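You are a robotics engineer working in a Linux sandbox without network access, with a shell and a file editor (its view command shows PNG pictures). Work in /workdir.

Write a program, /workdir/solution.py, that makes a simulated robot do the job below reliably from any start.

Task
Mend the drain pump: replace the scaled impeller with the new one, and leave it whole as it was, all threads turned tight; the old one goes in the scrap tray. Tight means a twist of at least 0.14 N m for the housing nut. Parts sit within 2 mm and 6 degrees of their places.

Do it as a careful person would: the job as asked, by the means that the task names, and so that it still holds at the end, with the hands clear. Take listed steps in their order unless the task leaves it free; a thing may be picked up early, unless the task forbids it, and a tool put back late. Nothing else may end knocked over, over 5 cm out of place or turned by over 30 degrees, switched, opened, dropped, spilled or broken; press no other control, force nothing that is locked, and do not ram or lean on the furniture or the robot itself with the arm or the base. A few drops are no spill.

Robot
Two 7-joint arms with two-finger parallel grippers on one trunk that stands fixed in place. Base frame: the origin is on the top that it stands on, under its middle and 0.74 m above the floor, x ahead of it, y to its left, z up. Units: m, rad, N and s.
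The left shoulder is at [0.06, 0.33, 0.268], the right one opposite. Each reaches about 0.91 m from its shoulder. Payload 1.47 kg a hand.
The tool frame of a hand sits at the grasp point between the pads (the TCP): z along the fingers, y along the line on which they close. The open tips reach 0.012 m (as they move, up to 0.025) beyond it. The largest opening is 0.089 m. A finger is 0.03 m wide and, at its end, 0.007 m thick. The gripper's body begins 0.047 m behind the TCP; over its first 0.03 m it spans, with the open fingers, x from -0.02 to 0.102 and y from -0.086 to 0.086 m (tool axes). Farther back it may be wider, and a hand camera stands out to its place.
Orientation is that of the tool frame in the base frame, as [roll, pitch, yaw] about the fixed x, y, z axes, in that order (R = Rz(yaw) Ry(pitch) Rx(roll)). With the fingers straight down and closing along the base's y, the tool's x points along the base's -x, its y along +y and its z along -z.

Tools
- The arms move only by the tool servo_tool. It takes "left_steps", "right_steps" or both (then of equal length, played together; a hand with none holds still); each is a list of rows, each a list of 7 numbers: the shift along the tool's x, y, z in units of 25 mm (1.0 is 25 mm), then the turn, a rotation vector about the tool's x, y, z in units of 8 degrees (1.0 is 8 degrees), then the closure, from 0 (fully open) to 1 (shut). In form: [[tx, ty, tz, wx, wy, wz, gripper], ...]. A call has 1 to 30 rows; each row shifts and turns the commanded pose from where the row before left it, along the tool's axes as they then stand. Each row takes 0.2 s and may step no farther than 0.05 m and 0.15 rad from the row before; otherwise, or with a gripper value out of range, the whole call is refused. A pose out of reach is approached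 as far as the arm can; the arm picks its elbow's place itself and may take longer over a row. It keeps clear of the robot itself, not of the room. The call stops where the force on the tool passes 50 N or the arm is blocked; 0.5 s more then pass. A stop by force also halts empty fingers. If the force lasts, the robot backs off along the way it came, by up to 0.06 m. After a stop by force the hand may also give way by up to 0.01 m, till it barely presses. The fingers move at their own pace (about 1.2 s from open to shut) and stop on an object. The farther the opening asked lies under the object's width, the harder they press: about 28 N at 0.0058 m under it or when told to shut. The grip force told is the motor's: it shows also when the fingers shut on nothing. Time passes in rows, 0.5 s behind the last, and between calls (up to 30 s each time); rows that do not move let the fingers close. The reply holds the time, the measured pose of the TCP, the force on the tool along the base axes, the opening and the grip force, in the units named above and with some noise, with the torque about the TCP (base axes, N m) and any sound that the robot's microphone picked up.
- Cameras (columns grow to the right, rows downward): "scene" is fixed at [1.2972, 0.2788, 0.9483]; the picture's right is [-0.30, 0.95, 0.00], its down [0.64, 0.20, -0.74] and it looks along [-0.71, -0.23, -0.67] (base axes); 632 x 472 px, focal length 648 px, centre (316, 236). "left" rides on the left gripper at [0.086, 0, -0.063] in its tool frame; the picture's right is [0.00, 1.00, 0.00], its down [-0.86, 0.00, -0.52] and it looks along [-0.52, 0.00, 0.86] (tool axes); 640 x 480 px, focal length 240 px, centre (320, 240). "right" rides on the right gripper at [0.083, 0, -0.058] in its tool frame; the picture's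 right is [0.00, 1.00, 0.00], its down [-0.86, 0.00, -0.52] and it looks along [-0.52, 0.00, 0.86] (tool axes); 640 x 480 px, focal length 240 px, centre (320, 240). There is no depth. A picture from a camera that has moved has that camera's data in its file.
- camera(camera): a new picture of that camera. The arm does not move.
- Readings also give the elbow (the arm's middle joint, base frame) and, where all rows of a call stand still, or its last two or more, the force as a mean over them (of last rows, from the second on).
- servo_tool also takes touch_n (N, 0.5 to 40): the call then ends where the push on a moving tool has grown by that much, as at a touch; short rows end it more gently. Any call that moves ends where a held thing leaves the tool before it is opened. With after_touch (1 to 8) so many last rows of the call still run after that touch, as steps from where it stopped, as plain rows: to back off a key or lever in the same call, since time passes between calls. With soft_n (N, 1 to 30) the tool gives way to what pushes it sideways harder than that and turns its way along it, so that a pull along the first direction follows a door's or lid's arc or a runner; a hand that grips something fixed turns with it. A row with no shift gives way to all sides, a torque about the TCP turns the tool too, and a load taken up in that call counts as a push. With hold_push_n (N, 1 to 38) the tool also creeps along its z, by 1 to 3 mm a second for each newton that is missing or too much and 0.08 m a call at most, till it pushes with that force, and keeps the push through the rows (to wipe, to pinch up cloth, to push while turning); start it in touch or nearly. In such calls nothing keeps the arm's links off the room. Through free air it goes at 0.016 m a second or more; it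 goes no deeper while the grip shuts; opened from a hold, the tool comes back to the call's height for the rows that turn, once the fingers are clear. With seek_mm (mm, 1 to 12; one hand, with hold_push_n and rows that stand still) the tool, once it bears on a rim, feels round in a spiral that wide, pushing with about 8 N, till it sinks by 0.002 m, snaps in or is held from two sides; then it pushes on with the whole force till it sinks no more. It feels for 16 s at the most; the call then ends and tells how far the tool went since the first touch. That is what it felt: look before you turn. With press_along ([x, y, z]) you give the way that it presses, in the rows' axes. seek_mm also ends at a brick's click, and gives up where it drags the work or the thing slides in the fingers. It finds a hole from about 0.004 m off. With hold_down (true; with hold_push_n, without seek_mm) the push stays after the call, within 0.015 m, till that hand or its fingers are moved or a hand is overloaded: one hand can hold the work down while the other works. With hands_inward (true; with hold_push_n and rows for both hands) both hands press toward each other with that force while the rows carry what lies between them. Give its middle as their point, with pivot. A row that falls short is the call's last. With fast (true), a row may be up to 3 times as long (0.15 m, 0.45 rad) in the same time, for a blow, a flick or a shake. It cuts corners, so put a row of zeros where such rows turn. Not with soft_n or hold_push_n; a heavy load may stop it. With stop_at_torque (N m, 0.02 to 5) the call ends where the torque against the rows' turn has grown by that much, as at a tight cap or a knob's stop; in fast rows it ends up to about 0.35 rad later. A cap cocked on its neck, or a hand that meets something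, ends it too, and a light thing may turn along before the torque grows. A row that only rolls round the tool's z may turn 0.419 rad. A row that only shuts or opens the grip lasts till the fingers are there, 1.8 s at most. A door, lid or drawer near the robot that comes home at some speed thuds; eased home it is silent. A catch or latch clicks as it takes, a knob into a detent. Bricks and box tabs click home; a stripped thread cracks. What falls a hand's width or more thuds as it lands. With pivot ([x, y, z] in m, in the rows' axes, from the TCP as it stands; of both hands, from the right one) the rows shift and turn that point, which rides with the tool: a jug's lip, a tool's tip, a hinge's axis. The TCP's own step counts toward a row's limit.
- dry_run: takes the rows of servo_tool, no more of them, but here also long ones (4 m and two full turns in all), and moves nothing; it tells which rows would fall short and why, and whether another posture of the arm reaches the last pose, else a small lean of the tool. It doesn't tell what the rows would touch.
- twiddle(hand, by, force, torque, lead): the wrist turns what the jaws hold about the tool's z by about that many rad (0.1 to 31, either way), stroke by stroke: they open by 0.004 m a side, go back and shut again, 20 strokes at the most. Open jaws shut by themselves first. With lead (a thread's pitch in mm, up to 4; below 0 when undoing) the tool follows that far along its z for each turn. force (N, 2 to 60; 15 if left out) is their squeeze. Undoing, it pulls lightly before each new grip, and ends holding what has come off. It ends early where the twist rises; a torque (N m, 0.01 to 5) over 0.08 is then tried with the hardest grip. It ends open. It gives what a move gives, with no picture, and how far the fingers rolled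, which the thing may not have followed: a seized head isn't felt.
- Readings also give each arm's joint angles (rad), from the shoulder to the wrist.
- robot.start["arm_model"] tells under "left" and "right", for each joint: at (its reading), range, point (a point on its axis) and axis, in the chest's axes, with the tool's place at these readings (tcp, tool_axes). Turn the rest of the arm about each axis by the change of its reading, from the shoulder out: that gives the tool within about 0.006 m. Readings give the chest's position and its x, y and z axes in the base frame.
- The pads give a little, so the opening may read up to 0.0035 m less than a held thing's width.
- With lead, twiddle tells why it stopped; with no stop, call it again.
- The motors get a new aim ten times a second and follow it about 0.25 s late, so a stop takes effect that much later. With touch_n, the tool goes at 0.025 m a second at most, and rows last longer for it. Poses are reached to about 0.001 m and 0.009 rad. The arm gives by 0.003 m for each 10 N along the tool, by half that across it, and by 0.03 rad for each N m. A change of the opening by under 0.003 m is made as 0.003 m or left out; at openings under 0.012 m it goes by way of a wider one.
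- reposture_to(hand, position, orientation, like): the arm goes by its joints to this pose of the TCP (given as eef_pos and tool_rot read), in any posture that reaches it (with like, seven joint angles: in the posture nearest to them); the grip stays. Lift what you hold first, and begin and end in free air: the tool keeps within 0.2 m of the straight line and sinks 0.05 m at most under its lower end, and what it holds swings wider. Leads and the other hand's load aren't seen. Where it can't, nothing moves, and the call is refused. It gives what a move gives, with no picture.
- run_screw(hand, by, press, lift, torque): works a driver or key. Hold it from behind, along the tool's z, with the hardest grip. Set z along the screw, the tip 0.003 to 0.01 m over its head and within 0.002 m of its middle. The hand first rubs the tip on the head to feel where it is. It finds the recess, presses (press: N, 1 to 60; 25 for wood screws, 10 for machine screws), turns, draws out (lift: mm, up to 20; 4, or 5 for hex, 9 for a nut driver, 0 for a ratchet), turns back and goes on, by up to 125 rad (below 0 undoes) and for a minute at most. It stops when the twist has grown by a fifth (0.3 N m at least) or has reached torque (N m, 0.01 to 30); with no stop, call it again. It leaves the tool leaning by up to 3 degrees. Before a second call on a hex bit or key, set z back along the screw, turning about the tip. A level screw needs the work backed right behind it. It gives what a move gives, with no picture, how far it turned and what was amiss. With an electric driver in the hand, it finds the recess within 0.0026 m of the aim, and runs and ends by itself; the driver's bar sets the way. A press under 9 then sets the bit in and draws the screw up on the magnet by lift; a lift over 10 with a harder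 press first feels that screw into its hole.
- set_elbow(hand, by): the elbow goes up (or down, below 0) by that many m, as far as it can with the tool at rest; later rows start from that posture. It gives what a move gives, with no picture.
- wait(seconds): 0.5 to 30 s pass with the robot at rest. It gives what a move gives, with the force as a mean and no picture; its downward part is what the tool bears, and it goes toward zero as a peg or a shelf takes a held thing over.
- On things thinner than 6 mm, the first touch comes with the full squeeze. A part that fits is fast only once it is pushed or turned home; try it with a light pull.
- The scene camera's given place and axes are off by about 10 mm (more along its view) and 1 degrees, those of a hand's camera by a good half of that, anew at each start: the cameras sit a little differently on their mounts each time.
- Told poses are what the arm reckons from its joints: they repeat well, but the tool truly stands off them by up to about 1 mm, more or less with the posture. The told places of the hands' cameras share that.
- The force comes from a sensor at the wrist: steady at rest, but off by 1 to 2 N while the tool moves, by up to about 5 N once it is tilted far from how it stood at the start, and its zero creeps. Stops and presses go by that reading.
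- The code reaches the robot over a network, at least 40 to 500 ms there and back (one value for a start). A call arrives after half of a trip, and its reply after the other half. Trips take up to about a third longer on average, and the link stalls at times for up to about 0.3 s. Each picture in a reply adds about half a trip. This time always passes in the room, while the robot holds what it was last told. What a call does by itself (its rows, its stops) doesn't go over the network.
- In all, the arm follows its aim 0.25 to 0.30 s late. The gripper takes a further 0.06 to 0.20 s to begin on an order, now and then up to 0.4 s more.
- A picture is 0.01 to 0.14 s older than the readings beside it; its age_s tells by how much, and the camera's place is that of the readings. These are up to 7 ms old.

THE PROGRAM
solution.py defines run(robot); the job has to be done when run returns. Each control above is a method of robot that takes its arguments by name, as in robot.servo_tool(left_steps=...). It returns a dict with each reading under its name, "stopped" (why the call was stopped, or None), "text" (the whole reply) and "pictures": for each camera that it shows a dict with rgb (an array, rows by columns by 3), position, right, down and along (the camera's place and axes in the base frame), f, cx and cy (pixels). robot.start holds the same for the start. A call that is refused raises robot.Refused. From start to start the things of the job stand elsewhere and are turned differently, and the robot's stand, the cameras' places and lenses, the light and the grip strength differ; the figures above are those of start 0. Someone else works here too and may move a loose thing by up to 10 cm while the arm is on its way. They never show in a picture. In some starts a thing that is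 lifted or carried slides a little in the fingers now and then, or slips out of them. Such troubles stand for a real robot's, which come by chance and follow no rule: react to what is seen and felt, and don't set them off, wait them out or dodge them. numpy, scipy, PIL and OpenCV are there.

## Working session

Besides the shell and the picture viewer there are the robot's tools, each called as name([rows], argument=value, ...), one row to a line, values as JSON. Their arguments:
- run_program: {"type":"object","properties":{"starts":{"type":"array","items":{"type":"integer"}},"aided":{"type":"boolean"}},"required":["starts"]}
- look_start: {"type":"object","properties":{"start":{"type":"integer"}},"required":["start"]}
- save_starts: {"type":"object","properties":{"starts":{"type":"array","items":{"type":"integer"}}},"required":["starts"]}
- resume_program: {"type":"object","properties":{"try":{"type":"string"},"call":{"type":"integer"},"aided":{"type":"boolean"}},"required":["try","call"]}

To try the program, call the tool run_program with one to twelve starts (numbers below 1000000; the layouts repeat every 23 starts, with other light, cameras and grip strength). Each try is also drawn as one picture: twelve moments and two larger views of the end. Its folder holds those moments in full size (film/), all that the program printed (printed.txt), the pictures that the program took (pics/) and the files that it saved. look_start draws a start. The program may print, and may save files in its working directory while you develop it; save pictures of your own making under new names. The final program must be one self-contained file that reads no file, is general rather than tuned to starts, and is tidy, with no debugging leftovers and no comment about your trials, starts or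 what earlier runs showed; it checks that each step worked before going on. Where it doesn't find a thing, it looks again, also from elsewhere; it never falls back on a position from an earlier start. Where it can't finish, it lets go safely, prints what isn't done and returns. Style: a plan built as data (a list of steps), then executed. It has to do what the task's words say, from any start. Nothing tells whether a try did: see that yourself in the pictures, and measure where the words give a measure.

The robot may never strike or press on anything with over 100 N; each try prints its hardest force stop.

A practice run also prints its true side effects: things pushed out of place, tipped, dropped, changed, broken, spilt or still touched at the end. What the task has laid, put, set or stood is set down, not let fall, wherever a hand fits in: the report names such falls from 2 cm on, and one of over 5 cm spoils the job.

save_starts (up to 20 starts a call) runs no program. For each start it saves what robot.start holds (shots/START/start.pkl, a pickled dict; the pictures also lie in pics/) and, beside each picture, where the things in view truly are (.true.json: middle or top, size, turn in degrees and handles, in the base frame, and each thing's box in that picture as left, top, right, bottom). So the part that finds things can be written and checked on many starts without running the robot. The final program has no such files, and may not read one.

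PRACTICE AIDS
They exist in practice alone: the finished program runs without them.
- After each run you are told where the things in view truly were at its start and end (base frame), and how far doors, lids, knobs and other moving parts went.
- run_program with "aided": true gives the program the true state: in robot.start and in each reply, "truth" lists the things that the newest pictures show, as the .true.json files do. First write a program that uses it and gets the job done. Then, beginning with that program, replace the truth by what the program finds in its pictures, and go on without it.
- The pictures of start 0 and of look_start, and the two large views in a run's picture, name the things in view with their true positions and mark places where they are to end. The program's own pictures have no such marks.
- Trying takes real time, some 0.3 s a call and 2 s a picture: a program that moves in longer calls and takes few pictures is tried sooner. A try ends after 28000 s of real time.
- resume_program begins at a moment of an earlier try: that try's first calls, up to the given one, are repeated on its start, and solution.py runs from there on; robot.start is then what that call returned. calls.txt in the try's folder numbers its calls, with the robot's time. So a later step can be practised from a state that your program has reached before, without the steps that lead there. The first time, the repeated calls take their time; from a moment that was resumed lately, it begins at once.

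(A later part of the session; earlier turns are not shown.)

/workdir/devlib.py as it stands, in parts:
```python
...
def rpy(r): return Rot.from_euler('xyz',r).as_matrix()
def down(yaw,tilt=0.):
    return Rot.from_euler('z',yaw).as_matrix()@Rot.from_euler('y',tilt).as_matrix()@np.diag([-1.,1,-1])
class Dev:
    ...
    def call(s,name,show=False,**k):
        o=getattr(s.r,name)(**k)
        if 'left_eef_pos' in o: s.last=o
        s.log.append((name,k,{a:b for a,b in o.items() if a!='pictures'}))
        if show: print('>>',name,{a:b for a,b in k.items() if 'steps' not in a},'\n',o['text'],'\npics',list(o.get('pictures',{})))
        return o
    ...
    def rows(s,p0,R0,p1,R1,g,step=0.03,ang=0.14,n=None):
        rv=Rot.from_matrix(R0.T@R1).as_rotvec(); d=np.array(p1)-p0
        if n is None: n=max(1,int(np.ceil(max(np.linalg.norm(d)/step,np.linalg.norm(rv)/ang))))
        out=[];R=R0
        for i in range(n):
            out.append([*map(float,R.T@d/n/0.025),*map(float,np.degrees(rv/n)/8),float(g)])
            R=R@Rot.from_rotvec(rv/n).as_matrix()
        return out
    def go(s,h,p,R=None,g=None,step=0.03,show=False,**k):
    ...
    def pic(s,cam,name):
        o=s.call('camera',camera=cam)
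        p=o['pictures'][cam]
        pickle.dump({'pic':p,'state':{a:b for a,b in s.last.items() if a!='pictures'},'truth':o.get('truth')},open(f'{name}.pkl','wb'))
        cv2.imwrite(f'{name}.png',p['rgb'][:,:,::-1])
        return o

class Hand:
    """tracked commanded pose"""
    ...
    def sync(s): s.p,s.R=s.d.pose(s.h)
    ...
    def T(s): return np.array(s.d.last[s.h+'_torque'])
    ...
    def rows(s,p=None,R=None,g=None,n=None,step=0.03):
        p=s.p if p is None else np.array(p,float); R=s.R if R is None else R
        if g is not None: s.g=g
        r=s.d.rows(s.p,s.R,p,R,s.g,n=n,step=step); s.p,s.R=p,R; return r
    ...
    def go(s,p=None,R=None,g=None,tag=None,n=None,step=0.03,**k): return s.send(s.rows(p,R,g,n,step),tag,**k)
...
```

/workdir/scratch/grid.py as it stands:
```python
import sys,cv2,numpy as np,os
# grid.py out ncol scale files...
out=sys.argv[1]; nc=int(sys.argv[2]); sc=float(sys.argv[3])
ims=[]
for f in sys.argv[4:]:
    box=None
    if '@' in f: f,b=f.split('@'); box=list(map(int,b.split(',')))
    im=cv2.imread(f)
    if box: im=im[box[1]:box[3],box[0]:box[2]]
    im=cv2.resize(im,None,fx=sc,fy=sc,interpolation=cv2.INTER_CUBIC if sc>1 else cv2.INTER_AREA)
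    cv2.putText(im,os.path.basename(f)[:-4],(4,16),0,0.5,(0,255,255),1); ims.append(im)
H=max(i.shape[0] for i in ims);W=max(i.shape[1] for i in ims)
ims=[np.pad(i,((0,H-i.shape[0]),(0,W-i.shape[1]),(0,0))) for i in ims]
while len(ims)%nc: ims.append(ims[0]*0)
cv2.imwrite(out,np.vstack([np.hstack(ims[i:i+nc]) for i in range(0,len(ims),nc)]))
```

resume_program(try="009_start0", call=273, aided=true)

```text
start 0: the program ran to its end; ended at 703 s after 73 calls; force stops 1, the hardest at 50 N; side effects: dp nut0 is still touched; picture: runs/012_start0/film.png
truly, at the start (base frame, m): new impeller middle [0.275, -0.155, 0.013], turned -63.0 degrees; pump housing middle [0.375, 0.056, 0.085], turned 45.0 degrees; housing nut middle [0.335, 0.096, 0.08], turned 45.0 degrees; housing nut middle [0.356, 0.011, 0.08], turned 45.0 degrees; housing nut middle [0.42, 0.075, 0.08], turned 45.0 degrees; scrap tray top [0.505, 0.244, 0.004], turned 84.0 degrees; leaflet middle [0.243, 0.262, 0.133], turned 45.0 degrees; scrap tray middle [0.505, 0.244, 0.013], turned 84.0 degrees
truly, at the end (base frame, m): new impeller middle [0.279, -0.251, 0.013], turned -64.0 degrees; pump housing middle [0.375, 0.055, 0.085], turned 45.0 degrees; housing nut middle [0.335, 0.096, 0.08], turned 112.0 degrees; housing nut middle [0.2, -0.121, 0.015], turned 5.0 degrees; housing nut middle [0.26, -0.06, 0.015], turned 105.0 degrees; scaled impeller middle [0.497, 0.223, 0.017], turned 86.0 degrees; scrap tray top [0.505, 0.244, 0.004], turned 84.0 degrees; leaflet middle [0.243, 0.262, 0.133], turned 45.0 degrees; scrap tray middle [0.505, 0.244, 0.013], turned 84.0 degrees
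ng', [0.26, -0.06, 0.015], 105.0, 0)]
0.24 t 691.3 p [336.   97.  109.5] e [ 2.6 -2.7 -0.5] [-3. -3. 10.] F [3.7, -4.5, 0.4] T [-0.08, 0.0, 0.06] w 0.0215 28.0  
0.18 t 692.1 p [335.5  97.1 109.4] e [ 2.1 -2.6 -0.6] [-3. -5.  9.] F [3.4, -4.5, 0.3] T [-0.1, 0.01, 0.05] w 0.0215 27.8  
0.12 t 692.9 p [335.8  97.2 109.4] e [ 2.4 -2.5 -0.6] [-7. -4. 15.] F [2.3, -5.6, 0.8] T [0.01, 0.01, 0.13] w 0.0211 28.0  
0.06 t 693.7 p [335.7  97.2 109.4] e [ 2.3 -2.5 -0.6] [-6.  3. 16.] F [2.3, -5.4, 1.0] T [-0.01, -0.01, 0.22] w 0.0215 27.8  
-0.00 t 694.5 p [335.4  97.2 109.3] e [ 2.  -2.5 -0.7] [-6. -2. 18.] F [2.2, -4.7, 0.9] T [-0.14, 0.03, 0.18] w 0.0215 28.0  
   truth [('housing', [0.335, 0.096, 0.08], 113.0, 0), ('housing', [0.2, -0.121, 0.015], 5.0, 0), ('housing', [0.26, -0.06, 0.015], 105.0, 0)]
-0.06 t 695.4 p [334.9  97.1 109.4] e [ 1.5 -2.6 -0.6] [-6. -2. 14.] F [3.1, -5.4, 0.2] T [-0.01, 0.03, 0.14] w 0.0218 28.4  
-0.12 t 696.2 p [334.4  97.1 109.3] e [ 1.  -2.6 -0.7] [-2.  0. 17.] F [0.6, -4.4, 0.3] T [-0.05, 0.06, 0.13] w 0.0218 27.6  
-0.18 t 697.0 p [334.5  97.2 109.3] e [ 1.1 -2.5 -0.7] [-3.  3. 13.] F [0.7, -4.0, 0.5] T [-0.16, 0.08, 0.11] w 0.0218 28.1  
-0.24 t 697.8 p [333.9  97.4 109.3] e [ 0.5 -2.3 -0.7] [-7.  6. 11.] F [0.6, -3.9, 0.5] T [0.01, 0.08, 0.09] w 0.0218 27.8  
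-0.30 t 698.6 p [333.6  97.5 109.3] e [ 0.2 -2.2 -0.7] [-2.  6. 11.] F [0.5, -4.1, 0.3] T [-0.05, 0.06, 0.05] w 0.0215 28.4  
   truth [('housing', [0.335, 0.096, 0.08], 112.0, 0), ('housing', [0.2, -0.121, 0.015], 5.0, 0), ('housing', [0.26, -0.06, 0.015], 105.0, 0)]
-0.36 t 699.6 p [333.3  97.8 109.4] e [-0.1 -1.9 -0.6] [-1.  2. 10.] F [-1.4, -2.1, 0.6] T [-0.08, 0.09, 0.04] w 0.0215 27.6  
-0.42 t 700.4 p [334.   97.8 109.2] e [ 0.6 -1.9 -0.8] [-4.  4. 20.] F [-0.2, -3.3, 0.3] T [0.01, 0.13, 0.13] w 0.0211 28.3  
-0.48 t 701.4 p [333.6  98.  109.2] e [ 0.2 -1.7 -0.8] [-2. -1. 15.] F [0.2, -3.0, 0.3] T [-0.11, 0.14, 0.19] w 0.0215 27.9  
-0.54 t 702.2 p [333.   98.6 109.2] e [-0.4 -1.1 -0.8] [-6.  1. 14.] F [0.8, -2.8, 0.0] T [-0.07, 0.11, 0.21] w 0.0215 27.3  
-0.60 t 703.0 p [332.9  98.9 109.2] e [-0.5 -0.8 -0.8] [-7.  2. 20.] F [-0.7, -4.0, 0.2] T [0.05, 0.0, 0.16] w 0.0218 27.5  
   truth [('housing', [0.335, 0.096, 0.08], 112.0, 0), ('housing', [0.2, -0.121, 0.015], 5.0, 0), ('housing', [0.26, -0.06, 0.015], 105.0, 0)]
['chest position: [-0.0003, -0.0, 0.268]', 'chest axes: [[1.0, 0.0, 0.0], [0.0, 1.0, 0.0], [0.0, 0.0, 1.0]]', 'stops so far: 2, the hardest at 56 N']
```

```bash
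cd /workdir; R=$(ls -d runs/* | tail -1); echo $R; tail -1 $R/calls.txt; cd $R; cut -c1-170 printed.txt | sed 's/, (.housing., \[0.2.*//' | head -42
```

```text
runs/012_start0
346 703.0 s camera
in 0 t 588.6 p [336.1  97.9 115. ] e [ 0.8  0.9 -0.5] [ 2.  6. -8.] F [5.7, 0.7, 0.3] T [0.12, 0.0, 0.02] w 0.0211 27.6  
   truth [('housing', [0.335, 0.096, 0.085], -50.0, 0)
in 1 t 595.2 p [336.5  98.  115. ] e [ 1.2  1.  -0.1] [  9.   4. -10.] F [6.7, 2.6, 0.4] T [0.05, -0.14, 0.0] w 0.0218 28.0  
   truth [('housing', [0.335, 0.096, 0.085], 149.0, 0)
in 2 t 602.0 p [336.2  97.8 114.1] e [ 0.9  0.8 -0.5] [  6.   4. -12.] F [7.3, 2.6, 0.2] T [0.02, -0.14, 0.03] w 0.0218 27.9  
in 3 t 608.6 p [336.3  98.  113.8] e [ 1.   1.  -0.4] [ 4. -1. -8.] F [7.4, 1.9, 0.1] T [0.13, 0.01, 0.0] w 0.0211 27.8  
in 4 t 615.0 p [336.   97.8 113.3] e [ 0.7  0.8 -0.4] [  7.   2. -10.] F [6.9, 1.7, 0.1] T [0.1, -0.08, 0.02] w 0.0218 27.4  
in 5 t 621.2 p [336.2  97.9 113.1] e [ 0.9  0.9 -0.2] [  7.   2. -14.] F [7.4, 1.9, 0.3] T [0.14, -0.06, 0.01] w 0.0215 28.7  
   truth [('housing', [0.335, 0.096, 0.083], -135.0, 0)
in 6 t 627.4 p [336.1  98.  112.8] e [ 0.8  1.  -0. ] [  6.  -0. -10.] F [6.2, 0.3, 0.2] T [0.0, -0.06, 0.01] w 0.0211 27.4  
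in 7 t 634.6 p [335.9  97.6 112.6] e [0.6 0.6 0.2] [ 2.  6. -6.] F [4.8, -0.5, 0.3] T [-0.02, -0.07, 0.02] w 0.0218 27.6  
in 8 t 640.9 p [336.1  97.8 111.8] e [ 0.8  0.8 -0.1] [ 4.  3. -7.] F [7.1, 2.1, 0.4] T [0.0, -0.06, 0.01] w 0.0215 27.6  
in 9 t 647.9 p [336.1  98.  111.7] e [0.8 1.  0.2] [  3.  -0. -10.] F [6.3, -0.3, 0.4] T [0.07, 0.04, 0.01] w 0.0211 28.1  
in 10 t 654.7 p [336.   97.9 110.9] e [ 0.7  0.9 -0.1] [ 3.  0. -5.] F [6.8, 1.9, 0.2] T [0.13, -0.01, 0.01] w 0.0218 28.1  
in 11 t 661.1 p [336.5  98.1 110.5] e [ 1.2  1.1 -0.1] [  7.   3. -10.] F [6.7, 3.0, 0.0] T [0.17, -0.06, 0.0] w 0.0215 27.7  
in 12 t 667.5 p [336.4  98.  110. ] e [ 1.1  1.  -0.2] [  9.   0. -10.] F [6.2, 3.3, 0.1] T [0.14, -0.14, -0.01] w 0.0211 27.6  
in 13 t 673.3 p [333.4  99.7 110. ] e [-1.9  2.7  0.3] [   4.    2. 1343.] F [0.8, -0.9, 0.5] T [0.03, 0.03, -0.24] w 0.0211 28.0 and): the torque grew by the amount aske
stopped in row 6 (right hand): the torque grew by the amount asked; the commanded pose is now the measured one -0.8565926535897932
   truth [('housing', [0.335, 0.096, 0.08], 114.0, 0)
open t 674.5 p [333.6  98.7 109.9] e [ 0.2 -1.  -0.1] [-2.  1. 10.] F [0.1, 0.1, 0.5] T [-0.01, 0.05, -0.03] w 0.0307 0.0  
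grip t 677.9 p [335.7  97.2 109.8] e [ 2.3 -2.5 -0.2] [-5.  1. 12.] F [3.1, -4.7, 1.1] T [-0.05, -0.01, 0.02] w 0.0215 27.7  
0.58 t 678.7 p [335.7  97.3 109.8] e [ 2.3 -2.4 -0.2] [-4. -0. 19.] F [2.5, -5.8, 2.0] T [-0.2, -0.04, 0.22] w 0.0215 27.7  
0.56 t 679.5 p [335.9  97.5 109.8] e [ 2.5 -2.2 -0.2] [-9. -2. 15.] F [3.5, -5.2, 2.0] T [-0.15, -0.01, 0.18] w 0.0215 27.9  
0.54 t 680.3 p [336.   97.5 109.8] e [ 2.6 -2.2 -0.2] [-8. -2. 17.] F [4.2, -5.0, 2.2] T [-0.09, 0.03, 0.18] w 0.0215 28.3  
0.52 t 681.1 p [336.2  97.5 109.8] e [ 2.8 -2.2 -0.2] [-3. -4. 12.] F [4.1, -4.7, 2.4] T [-0.13, -0.03, 0.19] w 0.0215 28.1  
0.50 t 681.9 p [336.3  97.4 109.7] e [ 2.9 -2.3 -0.3] [-3. -6. 15.] F [3.9, -5.3, 2.5] T [-0.1, -0.03, 0.16] w 0.0218 28.1  
   truth [('housing', [0.335, 0.096, 0.08], 114.0, 0)
0.48 t 682.9 p [336.4  97.5 109.6] e [ 3.  -2.2 -0.4] [-7. -1. 12.] F [4.1, -4.9, 2.3] T [-0.07, 0.06, 0.19] w 0.0218 27.5  
0.46 t 683.7 p [336.6  97.5 109.7] e [ 3.2 -2.2 -0.3] [-6. -1. 17.] F [3.6, -4.9, 2.5] T [-0.16, -0.03, 0.14] w 0.0218 28.1  
0.44 t 684.5 p [336.6  97.4 109.6] e [ 3.2 -2.3 -0.4] [-1. -3. 14.] F [3.9, -3.3, 1.8] T [-0.07, 0.0, 0.15] w 0.0218 27.6  
0.42 t 685.3 p [336.7  97.4 109.6] e [ 3.3 -2.3 -0.4] [-2. -4. 13.] F [5.3, -3.0, 1.8] T [-0.05, 0.0, 0.09] w 0.0218 27.9  
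0.40 t 686.1 p [336.6  97.4 109.6] e [ 3.2 -2.3 -0.4] [-4. -4. 12.] F [5.1, -3.8, 0.5] T [-0.1, -0.02, 0.12] w 0.0218 27.5  
   truth [('housing', [0.335, 0.096, 0.08], 113.0, 0)
0.38 t 687.0 p [336.6  97.4 109.6] e [ 3.2 -2.3 -0.4] [-2. -4. 14.] F [3.9, -3.8, 0.6] T [-0.18, 0.01, 0.12] w 0.0218 27.7  
0.36 t 687.8 p [336.6  97.4 109.6] e [ 3.2 -2.3 -0.4] [-5. -4. 14.] F [3.3, -3.9, 0.5] T [-0.15, -0.08, 0.08] w 0.0218 28.0  
0.34 t 688.6 p [336.7  97.4 109.5] e [ 3.3 -2.3 -0.5] [-8.  0. 13.] F [3.3, -4.6, 0.7] T [-0.02, -0.01, 0.09] w 0.0218 28.2  
0.32 t 689.4 p [336.7  97.3 109.6] e [ 3.3 -2.4 -0.4] [-6.  0. 16.] F [3.4, -4.3, 0.0] T [-0.11, -0.05, 0.11] w 0.0218 27.7  
0.30 t 690.3 p [336.5  97.3 109.5] e [ 3.1 -2.4 -0.5] [-6. -2. 11.] F [3.9, -3.8, 0.2] T [-0.13, -0.02, 0.06] w 0.0218 27.7  
   truth [('housing', [0.335, 0.096, 0.08], 113.0, 0)
0.24 t 691.3 p [336.   97.  109.5] e [ 2.6 -2.7 -0.5] [-3. -3. 10.] F [3.7, -4.5, 0.4] T [-0.08, 0.0, 0.06] w 0.0215 28.0  
0.18 t 692.1 p [335.5  97.1 109.4] e [ 2.1 -2.6 -0.6] [-3. -5.  9.] F [3.4, -4.5, 0.3] T [-0.1, 0.01, 0.05] w 0.0215 27.8  
0.12 t 692.9 p [335.8  97.2 109.4] e [ 2.4 -2.5 -0.6] [-7. -4. 15.] F [2.3, -5.6, 0.8] T [0.01, 0.01, 0.13] w 0.0211 28.0  
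```

```bash
cd /workdir; cat > solution.py <<'E'
import sys; sys.path.insert(0,'/workdir')
from devlib import *
def look_at(eye,target,up=(0,0,1)):
    # tool pose that puts the hand camera at eye, looking at target, tool 'down-ish'
    a=np.array(target,float)-eye; a/=np.linalg.norm(a)
    r=np.cross(a,up); r/=np.linalg.norm(r); dn=np.cross(a,r)
    C=np.array([[0,1,0],[-0.856,0,-0.517],[-0.517,0,0.856]]).T
    R=np.array([r,dn,a]).T@C.T
    return np.array(eye)-R@[0.083,0,-0.058],R
def run(robot):
    d=Dev(robot); H=Hand(d,'right',0.); L=Hand(d,'left',0.)
    L.go([0.40,0.15,0.40],down(0.),0.64)
    def rep(p,R):
        try:
            t=d.last['time_s']
            o=d.call('reposture_to',hand='right',position=list(map(float,p)),orientation=list(map(float,Rot.from_matrix(R).as_euler('xyz')))); H.sync(); print('rep',o['time_s']-t,o['right_joint angles'],o['text'].split('\n')[-1]); d.call('wait',seconds=0.5); return True
        except robot.Refused as e: print('refused',e)
    if rep(*look_at(np.array([0.40,-0.2,0.53]),[0.40,0.15,0.53])): 
        d.pic('right','g0'); L.go(R=down(-1.57)); d.pic('right','g1'); L.go(R=down(-0.8)); d.pic('right','g2')
    L.go([0.45,0.35,0.40],down(0.),0.64)
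    if rep(*look_at(np.array([0.45,-0.02,0.42]),[0.0,0.0,0.42])): d.pic('right','p0')
    if rep(*look_at(np.array([0.10,-0.45,0.72]),[0.0,0.0,0.55])): d.pic('right','p1')
    if rep(*look_at(np.array([0.3,-0.25,0.3]),[0.0,0.0,0.15])): d.pic('right','p2')
    if rep(*look_at(np.array([0.3,0.1,0.3]),[0.0,0.15,0.15])): d.pic('right','p3')
E
```

```text
(no output)
```

run_program(starts=[12])

```text
start 12: the program ran to its end; ended at 17 s after 13 calls; force stops 0; side effects: none; picture: runs/013_start12/film.png
truly, at the start (base frame, m): new impeller middle [0.162, -0.173, 0.013], turned 114.0 degrees; pump housing middle [0.176, -0.045, 0.085], turned 90.0 degrees; housing nut middle [0.119, -0.045, 0.08], turned 90.0 degrees; housing nut middle [0.194, -0.09, 0.08], turned 90.0 degrees; housing nut middle [0.194, 0.0, 0.08], turned 90.0 degrees; scaled impeller middle [0.17, -0.045, 0.073], turned 90.0 degrees; scrap tray top [0.215, 0.189, 0.004], turned 58.0 degrees; scrap tray middle [0.215, 0.189, 0.013], turned 58.0 degrees
truly, at the end (base frame, m): new impeller middle [0.162, -0.173, 0.013], turned 114.0 degrees; pump housing middle [0.176, -0.045, 0.085], turned 90.0 degrees; housing nut middle [0.119, -0.045, 0.08], turned 90.0 degrees; housing nut middle [0.194, -0.09, 0.08], turned 90.0 degrees; housing nut middle [0.194, 0.0, 0.08], turned 90.0 degrees; scaled impeller middle [0.17, -0.045, 0.073], turned 90.0 degrees; scrap tray top [0.215, 0.189, 0.004], turned 58.0 degrees; scrap tray middle [0.215, 0.189, 0.013], turned 58.0 degrees
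refused it found no way there; nothing moved
refused it found no way there; nothing moved
rep 3.3 [-0.415, -0.602, -0.768, 2.108, 1.559, 2.826, -1.218] chest axes: [[1.0, -0.0001, 0.0], [0.0001, 1.0, 0.0], [0.0, 0.0, 1.0]]
rep 2.799999999999999 [-0.557, 0.365, 0.415, 2.347, 0.623, 2.058, -2.758] chest axes: [[1.0, 0.0001, 0.0], [-0.0001, 1.0, 0.0], [0.0, 0.0, 1.0]]
rep 2.799999999999999 [0.283, 0.859, 0.569, 1.593, 0.846, 1.876, -2.293] chest axes: [[1.0, 0.0, 0.0], [0.0, 1.0, 0.0], [0.0, 0.0, 1.0]]
```

```bash
cd /workdir; R=$(ls -d runs/* | tail -1); echo $R; cd $R; python3 ../../scratch/grid.py ../../scratch/c.png 3 1 $(ls g[01].png p?.png)
```

```text
runs/013_start12ls: cannot access 'g[01].png': No such file or directory
```

View /workdir/scratch/c.png

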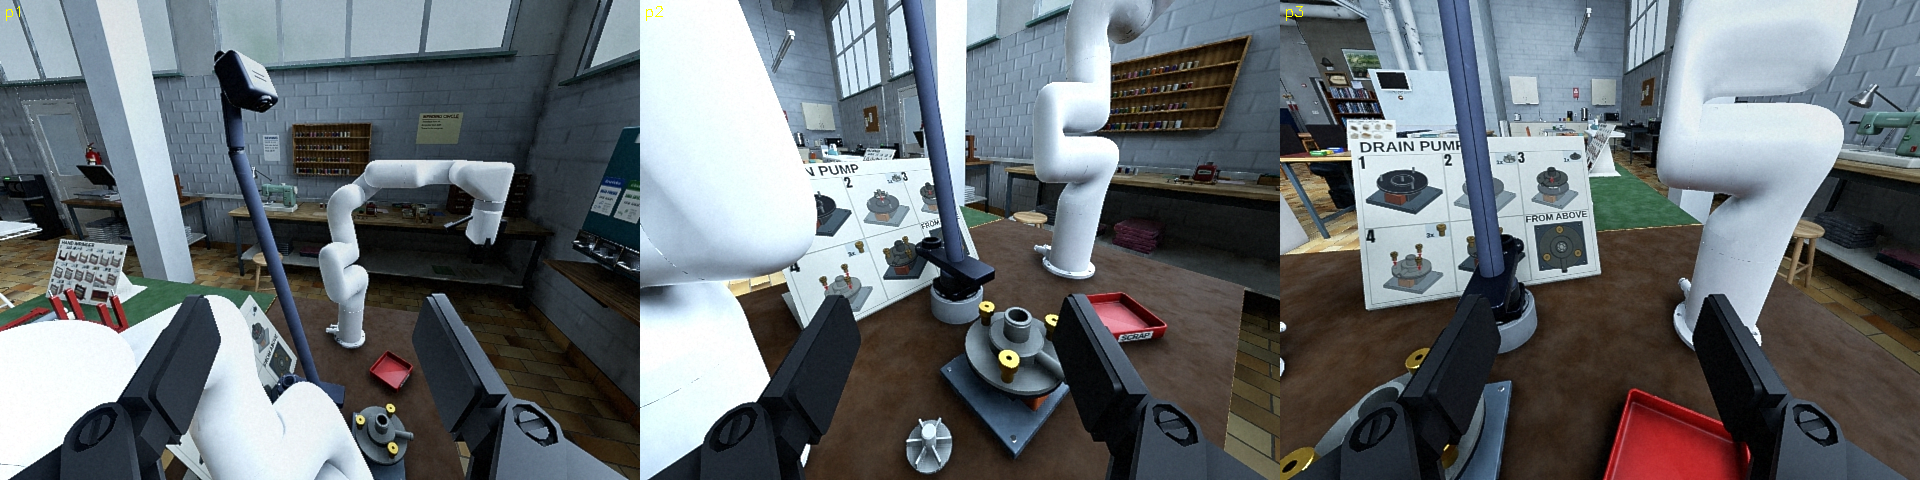

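```bash
cd /workdir; python3 scratch/grid.py scratch/c.png 4 1.6 shots/14/pics/000_scene.png@80,0,380,280 shots/19/pics/000_scene.png@170,0,470,280 shots/20/pics/000_scene.png@220,0,520,280 shots/22/pics/000_scene.png@0,0,300,280
```

```text
(no output)
```

View /workdir/scratch/c.png

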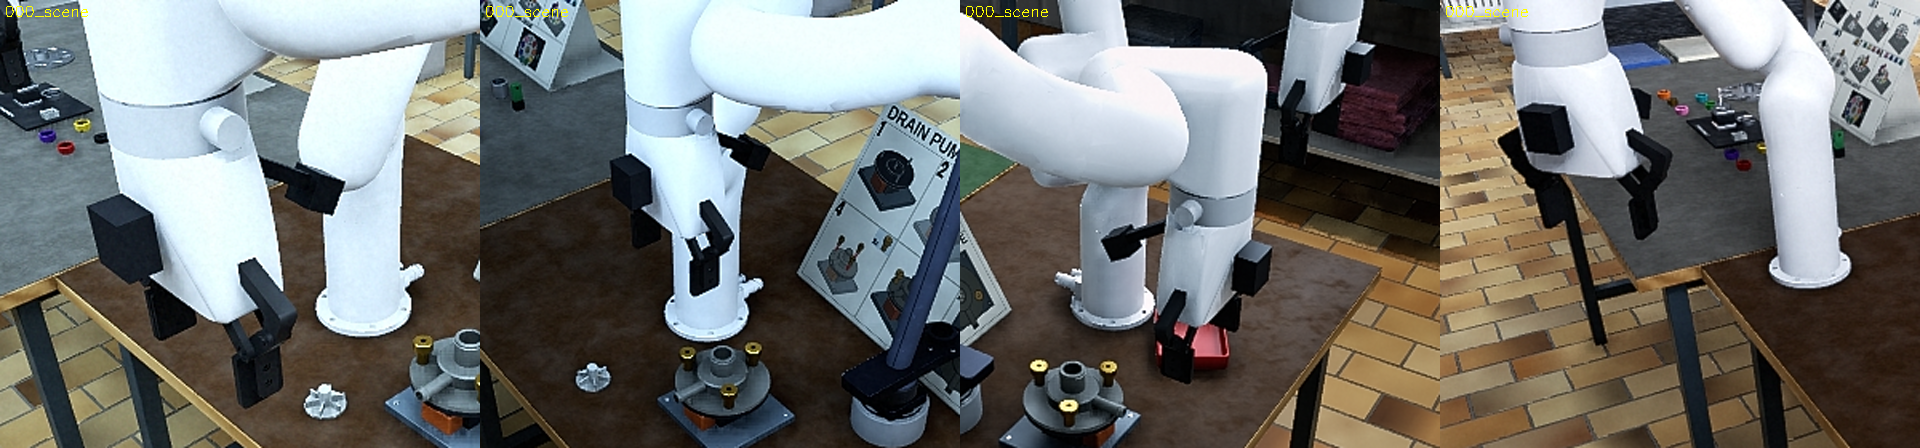

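```bash
cd /workdir; cat > scratch/kin.py <<'E'
import numpy as np
def rodr(a,t):
    K=np.array([[0,-a[2],a[1]],[a[2],0,-a[0]],[-a[1],a[0],0]])
    t=np.asarray(t)[...,None,None]
    return np.eye(3)+np.sin(t)*K+(1-np.cos(t))*(K@K)
class Arm:
    def __init__(s,m,chest):
        s.at=np.array(m['at']); s.lo,s.hi=np.array(m['range']).T
        s.pt=np.array(m['point'])+chest; s.ax=np.array(m['axis']); s.ax/=np.linalg.norm(s.ax,axis=1)[:,None]
        s.tcp=np.array(m['tcp'])+chest; s.R0=np.array(m['tool_axes']).T
    def fk(s,q):
        q=np.atleast_2d(q); n=len(q)
        R=np.tile(np.eye(3),(n,1,1)); t=np.zeros((n,3)); P=[];A=[]
        for j in range(7):
            p=R@s.pt[j]+t; P.append(p); A.append(R@s.ax[j])
            R=R@rodr(s.ax[j],q[:,j]-s.at[j]); t=p-R@s.pt[j]
        return np.stack(P,1),np.stack(A,1),R@s.tcp+t,R@s.R0
E
cat > scratch/ov.py <<'E'
import sys; sys.path.insert(0,'scratch')
from kin import *; import pickle,cv2
np.set_printoptions(precision=4,suppress=True,linewidth=200)
def proj(c,X):
    d=np.array(X)-c['position']; z=d@c['along']; return np.stack([c['cx']+c['f']*(d@c['right'])/z,c['cy']+c['f']*(d@c['down'])/z],-1),z
d=pickle.load(open('shots/0/start.pkl','rb'))
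for h in('left','right'):
    a=Arm(d['arm_model'][h],np.array(d['chest position'])); P,A,p,R=a.fk(np.zeros(7)); print(h,P[0],A[0],p,R,sep='\n')
def caps(a,q,sg):
    P,A,p,R=[x[0] for x in a.fk(q)]
    S,U,E,W,F=P[0],P[2],P[3],P[4],P[6]
    f=A[4]*np.sign(A[4]@(W-E)); K=W-0.25*f; 
    a2=A[1]*sg; a4=A[3]*sg; a6=A[5]*sg
    T=lambda x,y,z:p+R@np.array([x,y,z])
    return [(S*[1,1,0],S-[0,0,.1],.047),(S-.02*a2,S+.06*a2,.05),(S,U,.048),(E-.06*a4,E+.0*a4,.048),(E,K,.045),(K,W-.12*f,.04),(W-.12*f,W+.06*a6,.035),(W,T(0,0,-.247),.04),(T(0,0,-.247),T(0,0,-.1),.04),
      (T(0,-.03,-.07),T(0,.03,-.07),.028),(T(0.02,0,-.11),T(.088,0,-.062),.018),(T(-.05,0,-.11),T(-.05,0,-.08),.02)]
ims=[]
for s in (3,20,19,16,9,8):
    d=pickle.load(open(f'shots/{s}/start.pkl','rb')); c=d['pictures']['scene']; im=c['rgb'][:,:,::-1].copy()
    cs=[((0,0,0),(0,0,.04),.05),((-.06,0,.1),(.05,0,.1),.03),((0,0,.1),(-.13,0,.65),.02),((-.13,0,.65),(-.13,0,.85),.02)]
    for h,sg in(('left',-1),('right',1)):
        cs+=caps(Arm(d['arm_model'][h],np.array(d['chest position'])),d[h+'_joint angles'],sg)
    for i,(u,v,r) in enumerate(cs):
        m=np.zeros(im.shape[:2],np.uint8)
        for t in np.linspace(0,1,20):
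            x,z=proj(c,np.array(u)*(1-t)+np.array(v)*t)
            if z>0.05: cv2.circle(m,tuple(int(k) for k in x),int(c['f']*r/z),255,-1)
        cv2.drawContours(im,cv2.findContours(m,0,1)[0],-1,(0,0,255) if i<16 else (255,0,0),1)
    ims.append(im)
cv2.imwrite('scratch/c.png',np.vstack([np.hstack(ims[:3]),np.hstack(ims[3:])]))
E
python3 scratch/ov.py
```

```text
left
[[ 0.0597  0.33    0.268 ]
 [ 0.0597  0.33    0.268 ]
 [ 0.0597  0.3299  0.5611]
 [ 0.1123  0.3299  0.561 ]
 [ 0.0347  0.33    0.9035]
 [ 0.0347  0.33    0.9035]
 [-0.0413  0.3299  1.0005]]
[[ 0.      0.     -1.    ]
 [ 0.0001  1.      0.    ]
 [ 0.      0.     -1.    ]
 [ 0.0001  1.      0.    ]
 [-0.     -0.     -1.    ]
 [-0.      1.      0.    ]
 [-0.      0.0001 -1.    ]]
[[-0.0412  0.3299  1.1503]]
[[[-1.      0.0001  0.    ]
  [-0.0001 -1.     -0.0001]
  [ 0.     -0.0001  1.    ]]]
right
[[ 0.0597 -0.33    0.268 ]
 [ 0.0597 -0.33    0.268 ]
 [ 0.0597 -0.33    0.561 ]
 [ 0.1122 -0.3301  0.561 ]
 [ 0.0347 -0.33    0.9035]
 [ 0.0347 -0.33    0.9035]
 [-0.0413 -0.3301  1.0005]]
[[ 0.      0.      1.    ]
 [-0.      1.      0.    ]
 [-0.      0.      1.    ]
 [-0.0001  1.     -0.    ]
 [-0.      0.      1.    ]
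 [-0.0002  1.     -0.    ]
 [-0.     -0.      1.    ]]
[[-0.0413 -0.3301  1.1503]]
[[[-1.      0.0003 -0.    ]
  [-0.0003 -1.     -0.    ]
  [-0.0001 -0.      1.    ]]]
```

View /workdir/scratch/c.png

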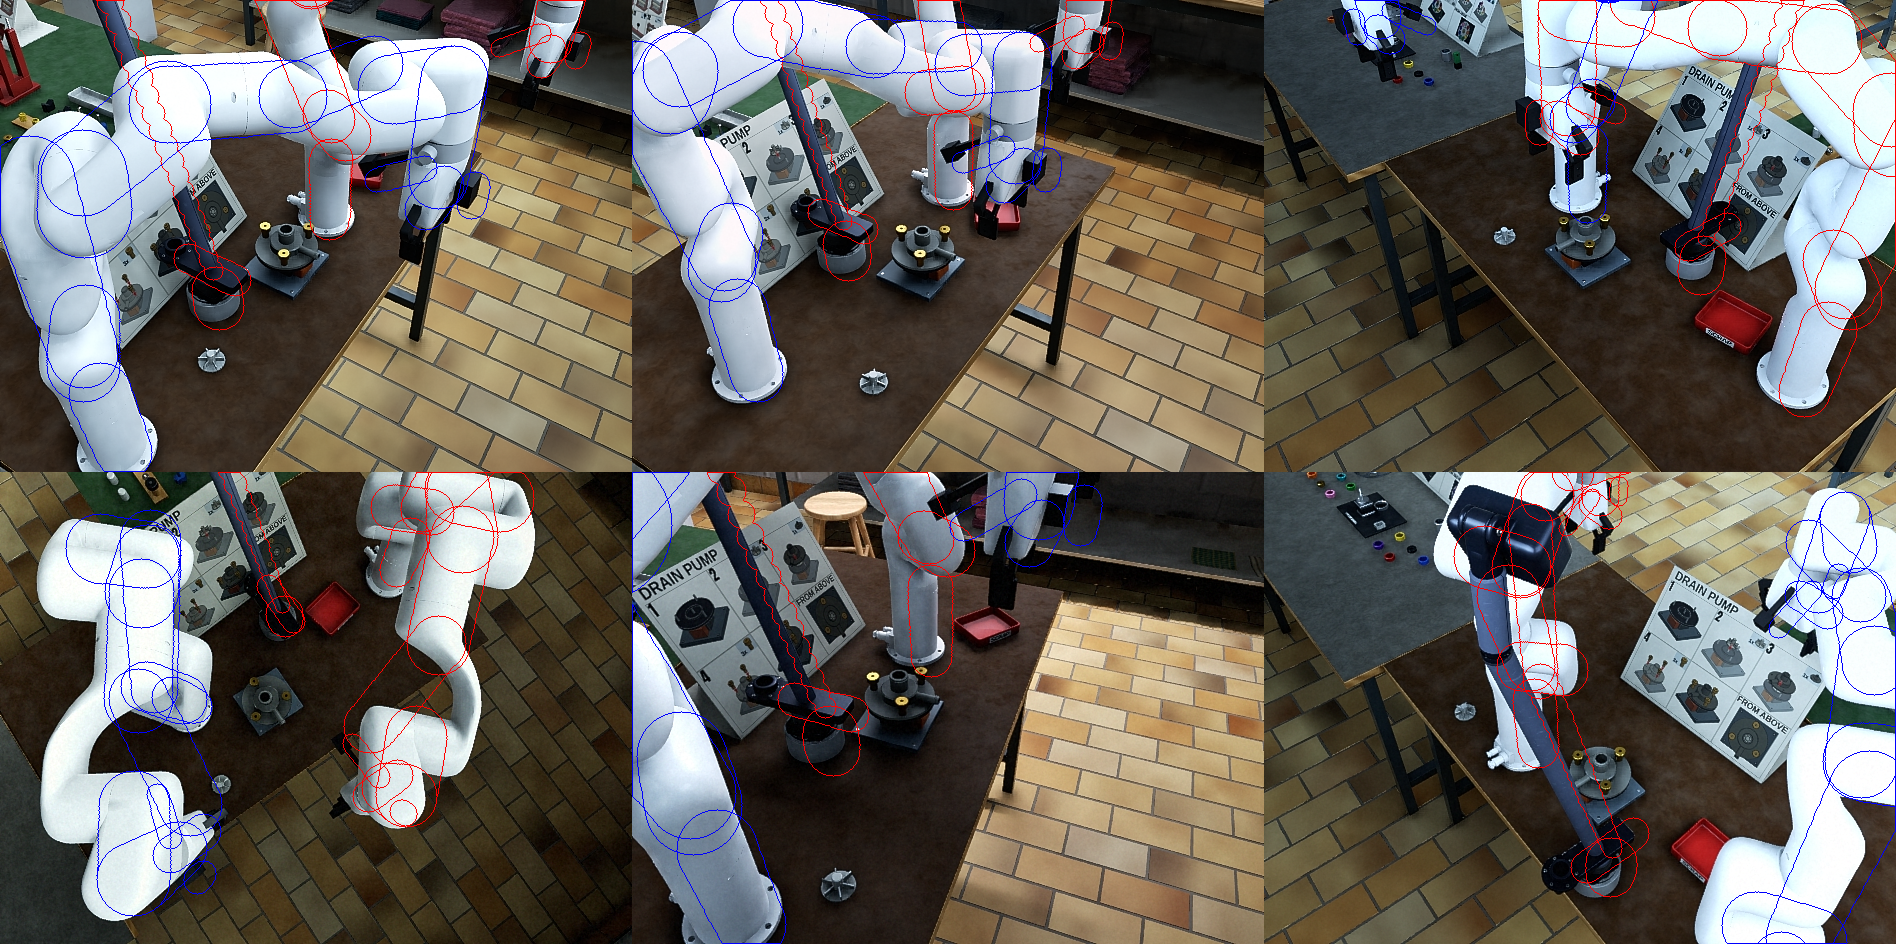

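```bash
cd /workdir; cat > solution.py <<'E'
import sys,re; sys.path.insert(0,'/workdir')
from devlib import *
def run(robot):
    d=Dev(robot); H=Hand(d,'right',0.); L=Hand(d,'left',0.)
    L.go([0.25,0.62,0.36],down(0.5),0.64,tag='L'); print(d.last['left_joint angles'])
    H.go([0.40,0.0,0.25],down(-1.5),0.64); H.go(R=down(-2.6),tag='R'); print(d.last['right_joint angles'])
    def probe(via,tgt,yaw,g=0.64):
        y0=-2.6; p=H.p; R=H.R; rows=[]
        for pp,yy in ((p,(y0+yaw)/2),(p,yaw),(via,yaw),(tgt,yaw)):
            rows+=d.rows(np.array(p),R,np.array(pp),down(yy),g,n=1); p=pp; R=down(yy)
        t=robot.dry_run(right_steps=rows)['text']
        m=re.search(r'row (\d)[^(]*\(row \d: ([^;]*); short by ([\d.]+)',t)
        if not m: return t[:8]
        return ('%.3f'%float(m.group(3)))+(''if m.group(1)=='4' else '!'+m.group(1))+m.group(2)[-4:]
    yaws=np.arange(-5.5,0.6,0.785)
    print(yaws)
    for name,c,dirs in(('Lbase',(0.06,0.33),((0.6,-0.8),(1,0))),('pole',(0,0),((1,0),(0.6,0.8),(0.6,-0.8))),('Rbase',(0.06,-0.33),((0.6,0.8),))):
        for u in dirs:
            for z in (0.04,0.11,0.18):
                c3=np.array([*c,z]); u3=np.array([*u,0])
                print(name,u,z,[probe(c3+0.28*u3,c3,y) for y in yaws])
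E
```

```text
(no output)
```

run_program(starts=[12], aided=true)

```text
start 12: the program ran to its end; ended at 30 s after 147 calls; force stops 0; side effects: none; picture: runs/014_start12/film.png
truly, at the start (base frame, m): new impeller middle [0.162, -0.173, 0.013], turned 114.0 degrees; pump housing middle [0.176, -0.045, 0.085], turned 90.0 degrees; housing nut middle [0.119, -0.045, 0.08], turned 90.0 degrees; housing nut middle [0.194, -0.09, 0.08], turned 90.0 degrees; housing nut middle [0.194, 0.0, 0.08], turned 90.0 degrees; scaled impeller middle [0.17, -0.045, 0.073], turned 90.0 degrees; scrap tray top [0.215, 0.189, 0.004], turned 58.0 degrees; scrap tray middle [0.215, 0.189, 0.013], turned 58.0 degrees
truly, at the end (base frame, m): new impeller middle [0.162, -0.173, 0.013], turned 114.0 degrees; pump housing middle [0.176, -0.045, 0.085], turned 90.0 degrees; housing nut middle [0.119, -0.045, 0.08], turned 90.0 degrees; housing nut middle [0.194, -0.09, 0.08], turned 90.0 degrees; housing nut middle [0.194, 0.0, 0.08], turned 90.0 degrees; scaled impeller middle [0.17, -0.045, 0.073], turned 90.0 degrees; scrap tray top [0.215, 0.189, 0.004], turned 58.0 degrees; scrap tray middle [0.215, 0.189, 0.013], turned 58.0 degrees
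  0.3 -0.5] [ 4.  0. -3.] F [0.4, -0.5, -0.3] T [0.06, 0.05, 0.0] w 0.0319 0.1  
[1.283, 0.0, -0.511, 1.979, 0.002, 1.161, 0.23]
[-5.5   -4.715 -3.93  -3.145 -2.36  -1.575 -0.79  -0.005]
Lbase (0.6, -0.8) 0.04 ['0.222body', '0.120body', '0.124body', '0.133body', '0.143body', '0.143body', '0.174body', '0.133body']
Lbase (0.6, -0.8) 0.11 ['0.226body', '0.121 arm', '0.125 arm', '0.120body', '0.131 arm', '0.137 arm', '0.178 arm', '0.121 arm']
Lbase (0.6, -0.8) 0.18 ['0.225body', '0.125 arm', '0.134 arm', '0.130 arm', '0.130 arm', '0.147 arm', '0.188 arm', '0.166 arm']
Lbase (1, 0) 0.04 ['0.042!3der)', '0.153body', '0.130 arm', '0.130 arm', '0.130 arm', '0.153body', '0.134 arm', '0.182body']
Lbase (1, 0) 0.11 ['0.044!3der)', '0.141body', '0.117 arm', '0.125 arm', '0.118body', '0.141 arm', '0.123body', '0.179 arm']
Lbase (1, 0) 0.18 ['0.051!3der)', '0.016!3ched', '0.015!3ched', '0.016!3ched', '0.015!3ched', '0.014!3ched', '0.016!3ched', '0.016!3ched']
pole (1, 0) 0.04 ['0.082body', '0.101body', '0.082body', '0.070body', '0.082body', '0.101body', '0.082body', '0.123body']
pole (1, 0) 0.11 ['0.061body', '0.073body', '0.061body', '0.051body', '0.061body', '0.073body', '0.061body', '0.104body']
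pole (1, 0) 0.18 ['0.035body', '0.054body', '0.032body', '0.034body', '0.032body', '0.054body', '0.034body', '0.086body']
pole (0.6, 0.8) 0.04 ['0.078!3body', '0.080body', '0.102body', '0.083body', '0.073body', '0.080body', '0.030!3body', '0.083body']
pole (0.6, 0.8) 0.11 ['0.074!3body', '0.106der)', '0.077body', '0.063body', '0.060body', '0.060body', '0.027!3 arm', '0.063body']
pole (0.6, 0.8) 0.18 ['0.071!3body', '0.047body', '0.063body', '0.041body', '0.045body', '0.041body', '0.026!3 arm', '0.012!3 arm']
pole (0.6, -0.8) 0.04 ['0.059!3body', '0.030!3der)', '0.021!3der)', '0.021!3der)', '0.021!3der)', '0.021!3der)', '0.021!3der)', '0.021!3der)']
pole (0.6, -0.8) 0.11 ['0.033!3body', '0.058body', '0.058body', '0.061body', '0.077body', '0.058body', '0.112body', '0.061body']
pole (0.6, -0.8) 0.18 ['0.047!3body', '0.041body', '0.044body', '0.041body', '0.063body', '0.045body', '0.098body', '0.035body']
Rbase (0.6, 0.8) 0.04 ['0.207der)', '0.194body', '0.194body', '0.194body', '0.194body', '0.194body', '0.194body', '0.194body']
Rbase (0.6, 0.8) 0.11 ['0.174body', '0.153der)', '0.132body', '0.130der)', '0.130der)', '0.130der)', '0.132body', '0.130der)']
Rbase (0.6, 0.8) 0.18 ['0.187body', '0.149body', '0.128body', '0.124body', '0.133body', '0.130body', '0.128body', '0.128body']
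```

```bash
cd /workdir; cat > scratch/ba0.py <<'E'
import sys; sys.path.insert(0,'/workdir')
from devlib import *
from scipy.optimize import least_squares
def load(f,h='right'):
    d=pickle.load(open(f,'rb')); return d['pic'],np.array(d['state'][h+'_eef_pos']),rpy(d['state'][h+'_tool_rot'])
def camof(c,x):
    M=np.array([c['right'],c['down'],c['along']]).T
    U,_,V=np.linalg.svd(M); M=U@V
    return c['position']+M@x[:3], M@Rot.from_rotvec(x[3:6]).as_matrix()
def proj(c,x,X):
    o,M=camof(c,x); d=(np.array(X)-o)@M; n=d[...,:2]/d[...,2:]
    k=x[6] if len(x)>6 else 0; f=c['f']*(1+(x[7] if len(x)>7 else 0))
    return n*(1+k*(n**2).sum(-1,keepdims=True))*f+[c['cx']-.5,c['cy']-.5]
def blob(im,uv,sign,r):
    g=im.astype(float).mean(2)*sign; u,v=uv
    for it in range(6):
        x0,y0=int(round(u)),int(round(v)); Y,X=np.mgrid[y0-r-2:y0+r+3,x0-r-2:x0+r+3]; p=g[Y,X]; m=np.hypot(X-u,Y-v)<=r
        w=np.clip(p-(p[m].max()+np.percentile(p[m],30))/2,0,None)*m; u,v=(w*X).sum()/w.sum(),(w*Y).sum()/w.sum()
    return np.array([u,v])
if __name__=='__main__':
    N=np.array([[0.335,0.096,.094],[0.356,0.011,.094],[0.42,0.075,.094]])
    obs=[]
    for k in range(8):
        c,p,R=load(f'runs/004_start0/c{k}.pkl'); im=c['rgb'].astype(float)
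        m=((im[...,0]-im[...,2]>25)&(im[...,1]>150)).astype(np.uint8)
        hole=cv2.morphologyEx(im[...,0],cv2.MORPH_BLACKHAT,np.ones((13,13)))*cv2.morphologyEx(m,cv2.MORPH_CLOSE,np.ones((13,13)))
        hole=cv2.GaussianBlur(hole,(0,0),2)
        for i in range(3):
            u,v=proj(c,np.zeros(6),N[i]).astype(int); w=hole[v-20:v+20,u-20:u+20]; a,b=np.unravel_index(w.argmax(),w.shape)
            obs.append((c,i,blob(c['rgb'],(u-20+b,v-20+a),-1,7)))
    for nx in (6,8):
        def res(x): 
            P=np.c_[x[nx:].reshape(3,2),[.094]*3]
            return np.r_[np.concatenate([proj(c,x[:nx],P[i])-uv for c,i,uv in obs]),x[:3]/.006*.2,x[3:6]/.01*.2]
        s=least_squares(res,np.r_[np.zeros(nx),N[:,:2].ravel()],x_scale=1e-3)
        print(s.x[:nx],s.x[nx:]*1e3,'rms',np.sqrt(np.mean(s.fun[:-6]**2)))
        P=s.x[nx:].reshape(3,2); print([np.linalg.norm(P[i]-P[i-1])*1e3 for i in range(3)])
        if nx==6: np.save('scratch/x0.npy',s.x[:6])
    print(s.fun[:-6].reshape(8,6).round(2))
E
python3 scratch/ba0.py
```

```text
[ 0.0039  0.0105 -0.0145  0.0244  0.0142 -0.0767] [331.9305  94.2441 360.8572  12.8922 419.1453  78.1518] rms 4.5010557616781
[np.float64(88.68701873178622), np.float64(86.34174722076108), np.float64(87.50046142632488)]
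[ 0.0022  0.0089 -0.0019  0.0211  0.0248 -0.1027  1.0927 -0.2382] [329.0456  94.3559 361.2193  10.2271 421.1267  80.6785] rms 4.194304176333251
[np.float64(93.09142147506472), np.float64(90.07114430504389), np.float64(92.47863398209579)]
[[-1.1   3.03  1.06  1.71  2.69 -0.68]
 [ 1.97 -0.46 -3.32 -2.44 -2.98  0.36]
 [ 0.16 -4.22 -4.23 -2.13 -2.12  0.6 ]
 [-2.63 -7.23 -0.39 -1.29  0.61  2.19]
 [13.17 13.27  0.25 -3.07  3.54 -0.72]
 [-1.34 -1.92  3.9  -2.5   1.66  3.14]
 [-7.08 -1.67 -2.14 -2.91  2.11 -6.15]
 [-3.07  0.18 -3.21 -1.64 -1.75 11.64]]
```

```bash
cd /workdir; cat > scratch/ba1.py <<'E'
import sys; sys.path.insert(0,'/workdir/scratch')
from ba0 import *
def rect(c,x,ctr,half,res):
    g=np.arange(-half,half+res/2,res); X,Y=np.meshgrid(ctr[0]+g,ctr[1]+g)
    uv=proj(c,x,np.stack([X,Y,X*0+ctr[2]],-1)).astype(np.float32)
    return cv2.remap(c['rgb'].astype(np.float32),uv[...,0],uv[...,1],cv2.INTER_CUBIC),g
def hole(c,x,ctr,half=0.025):
    res=0.00025; p,g=rect(c,x,ctr,half,res); a=p[...,:2].mean(2)
    k=np.arange(-40,41)*res; r=np.hypot(*np.meshgrid(k,k)); inner=(r<0.0028)*1.; ring=((r>0.004)&(r<0.009))*1.
    s=cv2.matchTemplate(a,(ring-inner*1.0).astype(np.float32),cv2.TM_CCOEFF_NORMED)*0+cv2.filter2D(a,-1,ring/ring.sum()-inner/inner.sum())[40:-40,40:-40]
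    yel=cv2.filter2D(p[...,1]-p[...,2],-1,ring/ring.sum())[40:-40,40:-40]
    s=s*(yel>8); i,j=np.unravel_index(s.argmax(),s.shape); i+=40;j+=40
    w=a[i-20:i+21,j-20:j+21]; rr=r[20:-20,20:-20]; lev=(np.median(w[(rr>0.004)&(rr<0.005)])+w[rr<0.002].mean())/2
    m=np.clip((lev-w)/20+.5,0,1)*(rr<0.0048); kk=k[20:-20]
    return np.array([ctr[0]+g[j]+(m.sum(0)@kk)/m.sum(),ctr[1]+g[i]+(m.sum(1)@kk)/m.sum(),ctr[2]]),np.sqrt(m.sum()/np.pi)*res
if __name__=='__main__':
    N=np.array([[0.335,0.096,.094],[0.356,0.011,.094],[0.42,0.075,.094]]); obs=[]
    for k in range(8):
        c,p,R=load(f'runs/004_start0/c{k}.pkl')
        for i in range(3):
            P,r=hole(c,np.zeros(6),N[i],0.03); obs.append((c,i,proj(c,np.zeros(6),P)))
    print(r)
    for nx,zf in ((6,0),(6,1),(8,1)):
        def res(x): 
            P=np.c_[x[nx:nx+6].reshape(3,2),[.094+x[-1]*zf]*3]
            return np.r_[np.concatenate([proj(c,x[:nx],P[i])-uv for c,i,uv in obs]),x[:3]/.006*.2,x[3:6]/.01*.2]
        s=least_squares(res,np.r_[np.zeros(nx),N[:,:2].ravel(),0],x_scale=1e-3)
        print(s.x[:nx],s.x[nx:]*1e3,'rms',np.sqrt(np.mean(s.fun[:-6]**2)))
        P=s.x[nx:nx+6].reshape(3,2); print([round(np.linalg.norm(P[i]-P[i-1])*1e3,2) for i in range(3)])
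        if nx==6 and not zf: np.save('scratch/x0.npy',s.x[:6])
    print(s.fun[:-6].reshape(8,6).round(2))
E
python3 scratch/ba1.py
```

```text
0.002534139
[ 0.0053  0.005  -0.0197 -0.0036 -0.0007 -0.0007] [334.7554  96.6032 355.7146  11.7363 419.5202  75.2705   0.    ] rms 0.11967845850653407
[np.float64(87.41), np.float64(87.42), np.float64(90.04)]
[ 0.0054 -0.0019 -0.0084 -0.0033 -0.0012 -0.0013] [334.6941  96.614  355.7233  11.6573 419.5587  75.2868 -13.4943] rms 0.1273323397263361
[np.float64(87.5), np.float64(87.52), np.float64(90.13)]
[ 0.0054 -0.0019 -0.0081 -0.0033 -0.0011 -0.0013  0.0084 -0.0027] [334.6824  96.6196 355.7165  11.6439 419.5738  75.2962 -13.4826] rms 0.1269513540909842
[np.float64(87.53), np.float64(87.54), np.float64(90.16)]
[[ 0.04  0.11  0.03  0.09  0.14  0.1 ]
 [ 0.24  0.16 -0.06  0.23  0.1   0.19]
 [-0.16 -0.27 -0.23 -0.15 -0.12 -0.16]
 [ 0.06 -0.02 -0.08  0.08 -0.01  0.04]
 [ 0.05  0.12 -0.01  0.05 -0.14  0.06]
 [-0.08 -0.13 -0.08 -0.06 -0.1  -0.1 ]
 [ 0.33 -0.15  0.04 -0.07  0.21 -0.03]
 [-0.01 -0.03 -0.14  0.06 -0.03 -0.07]]
```

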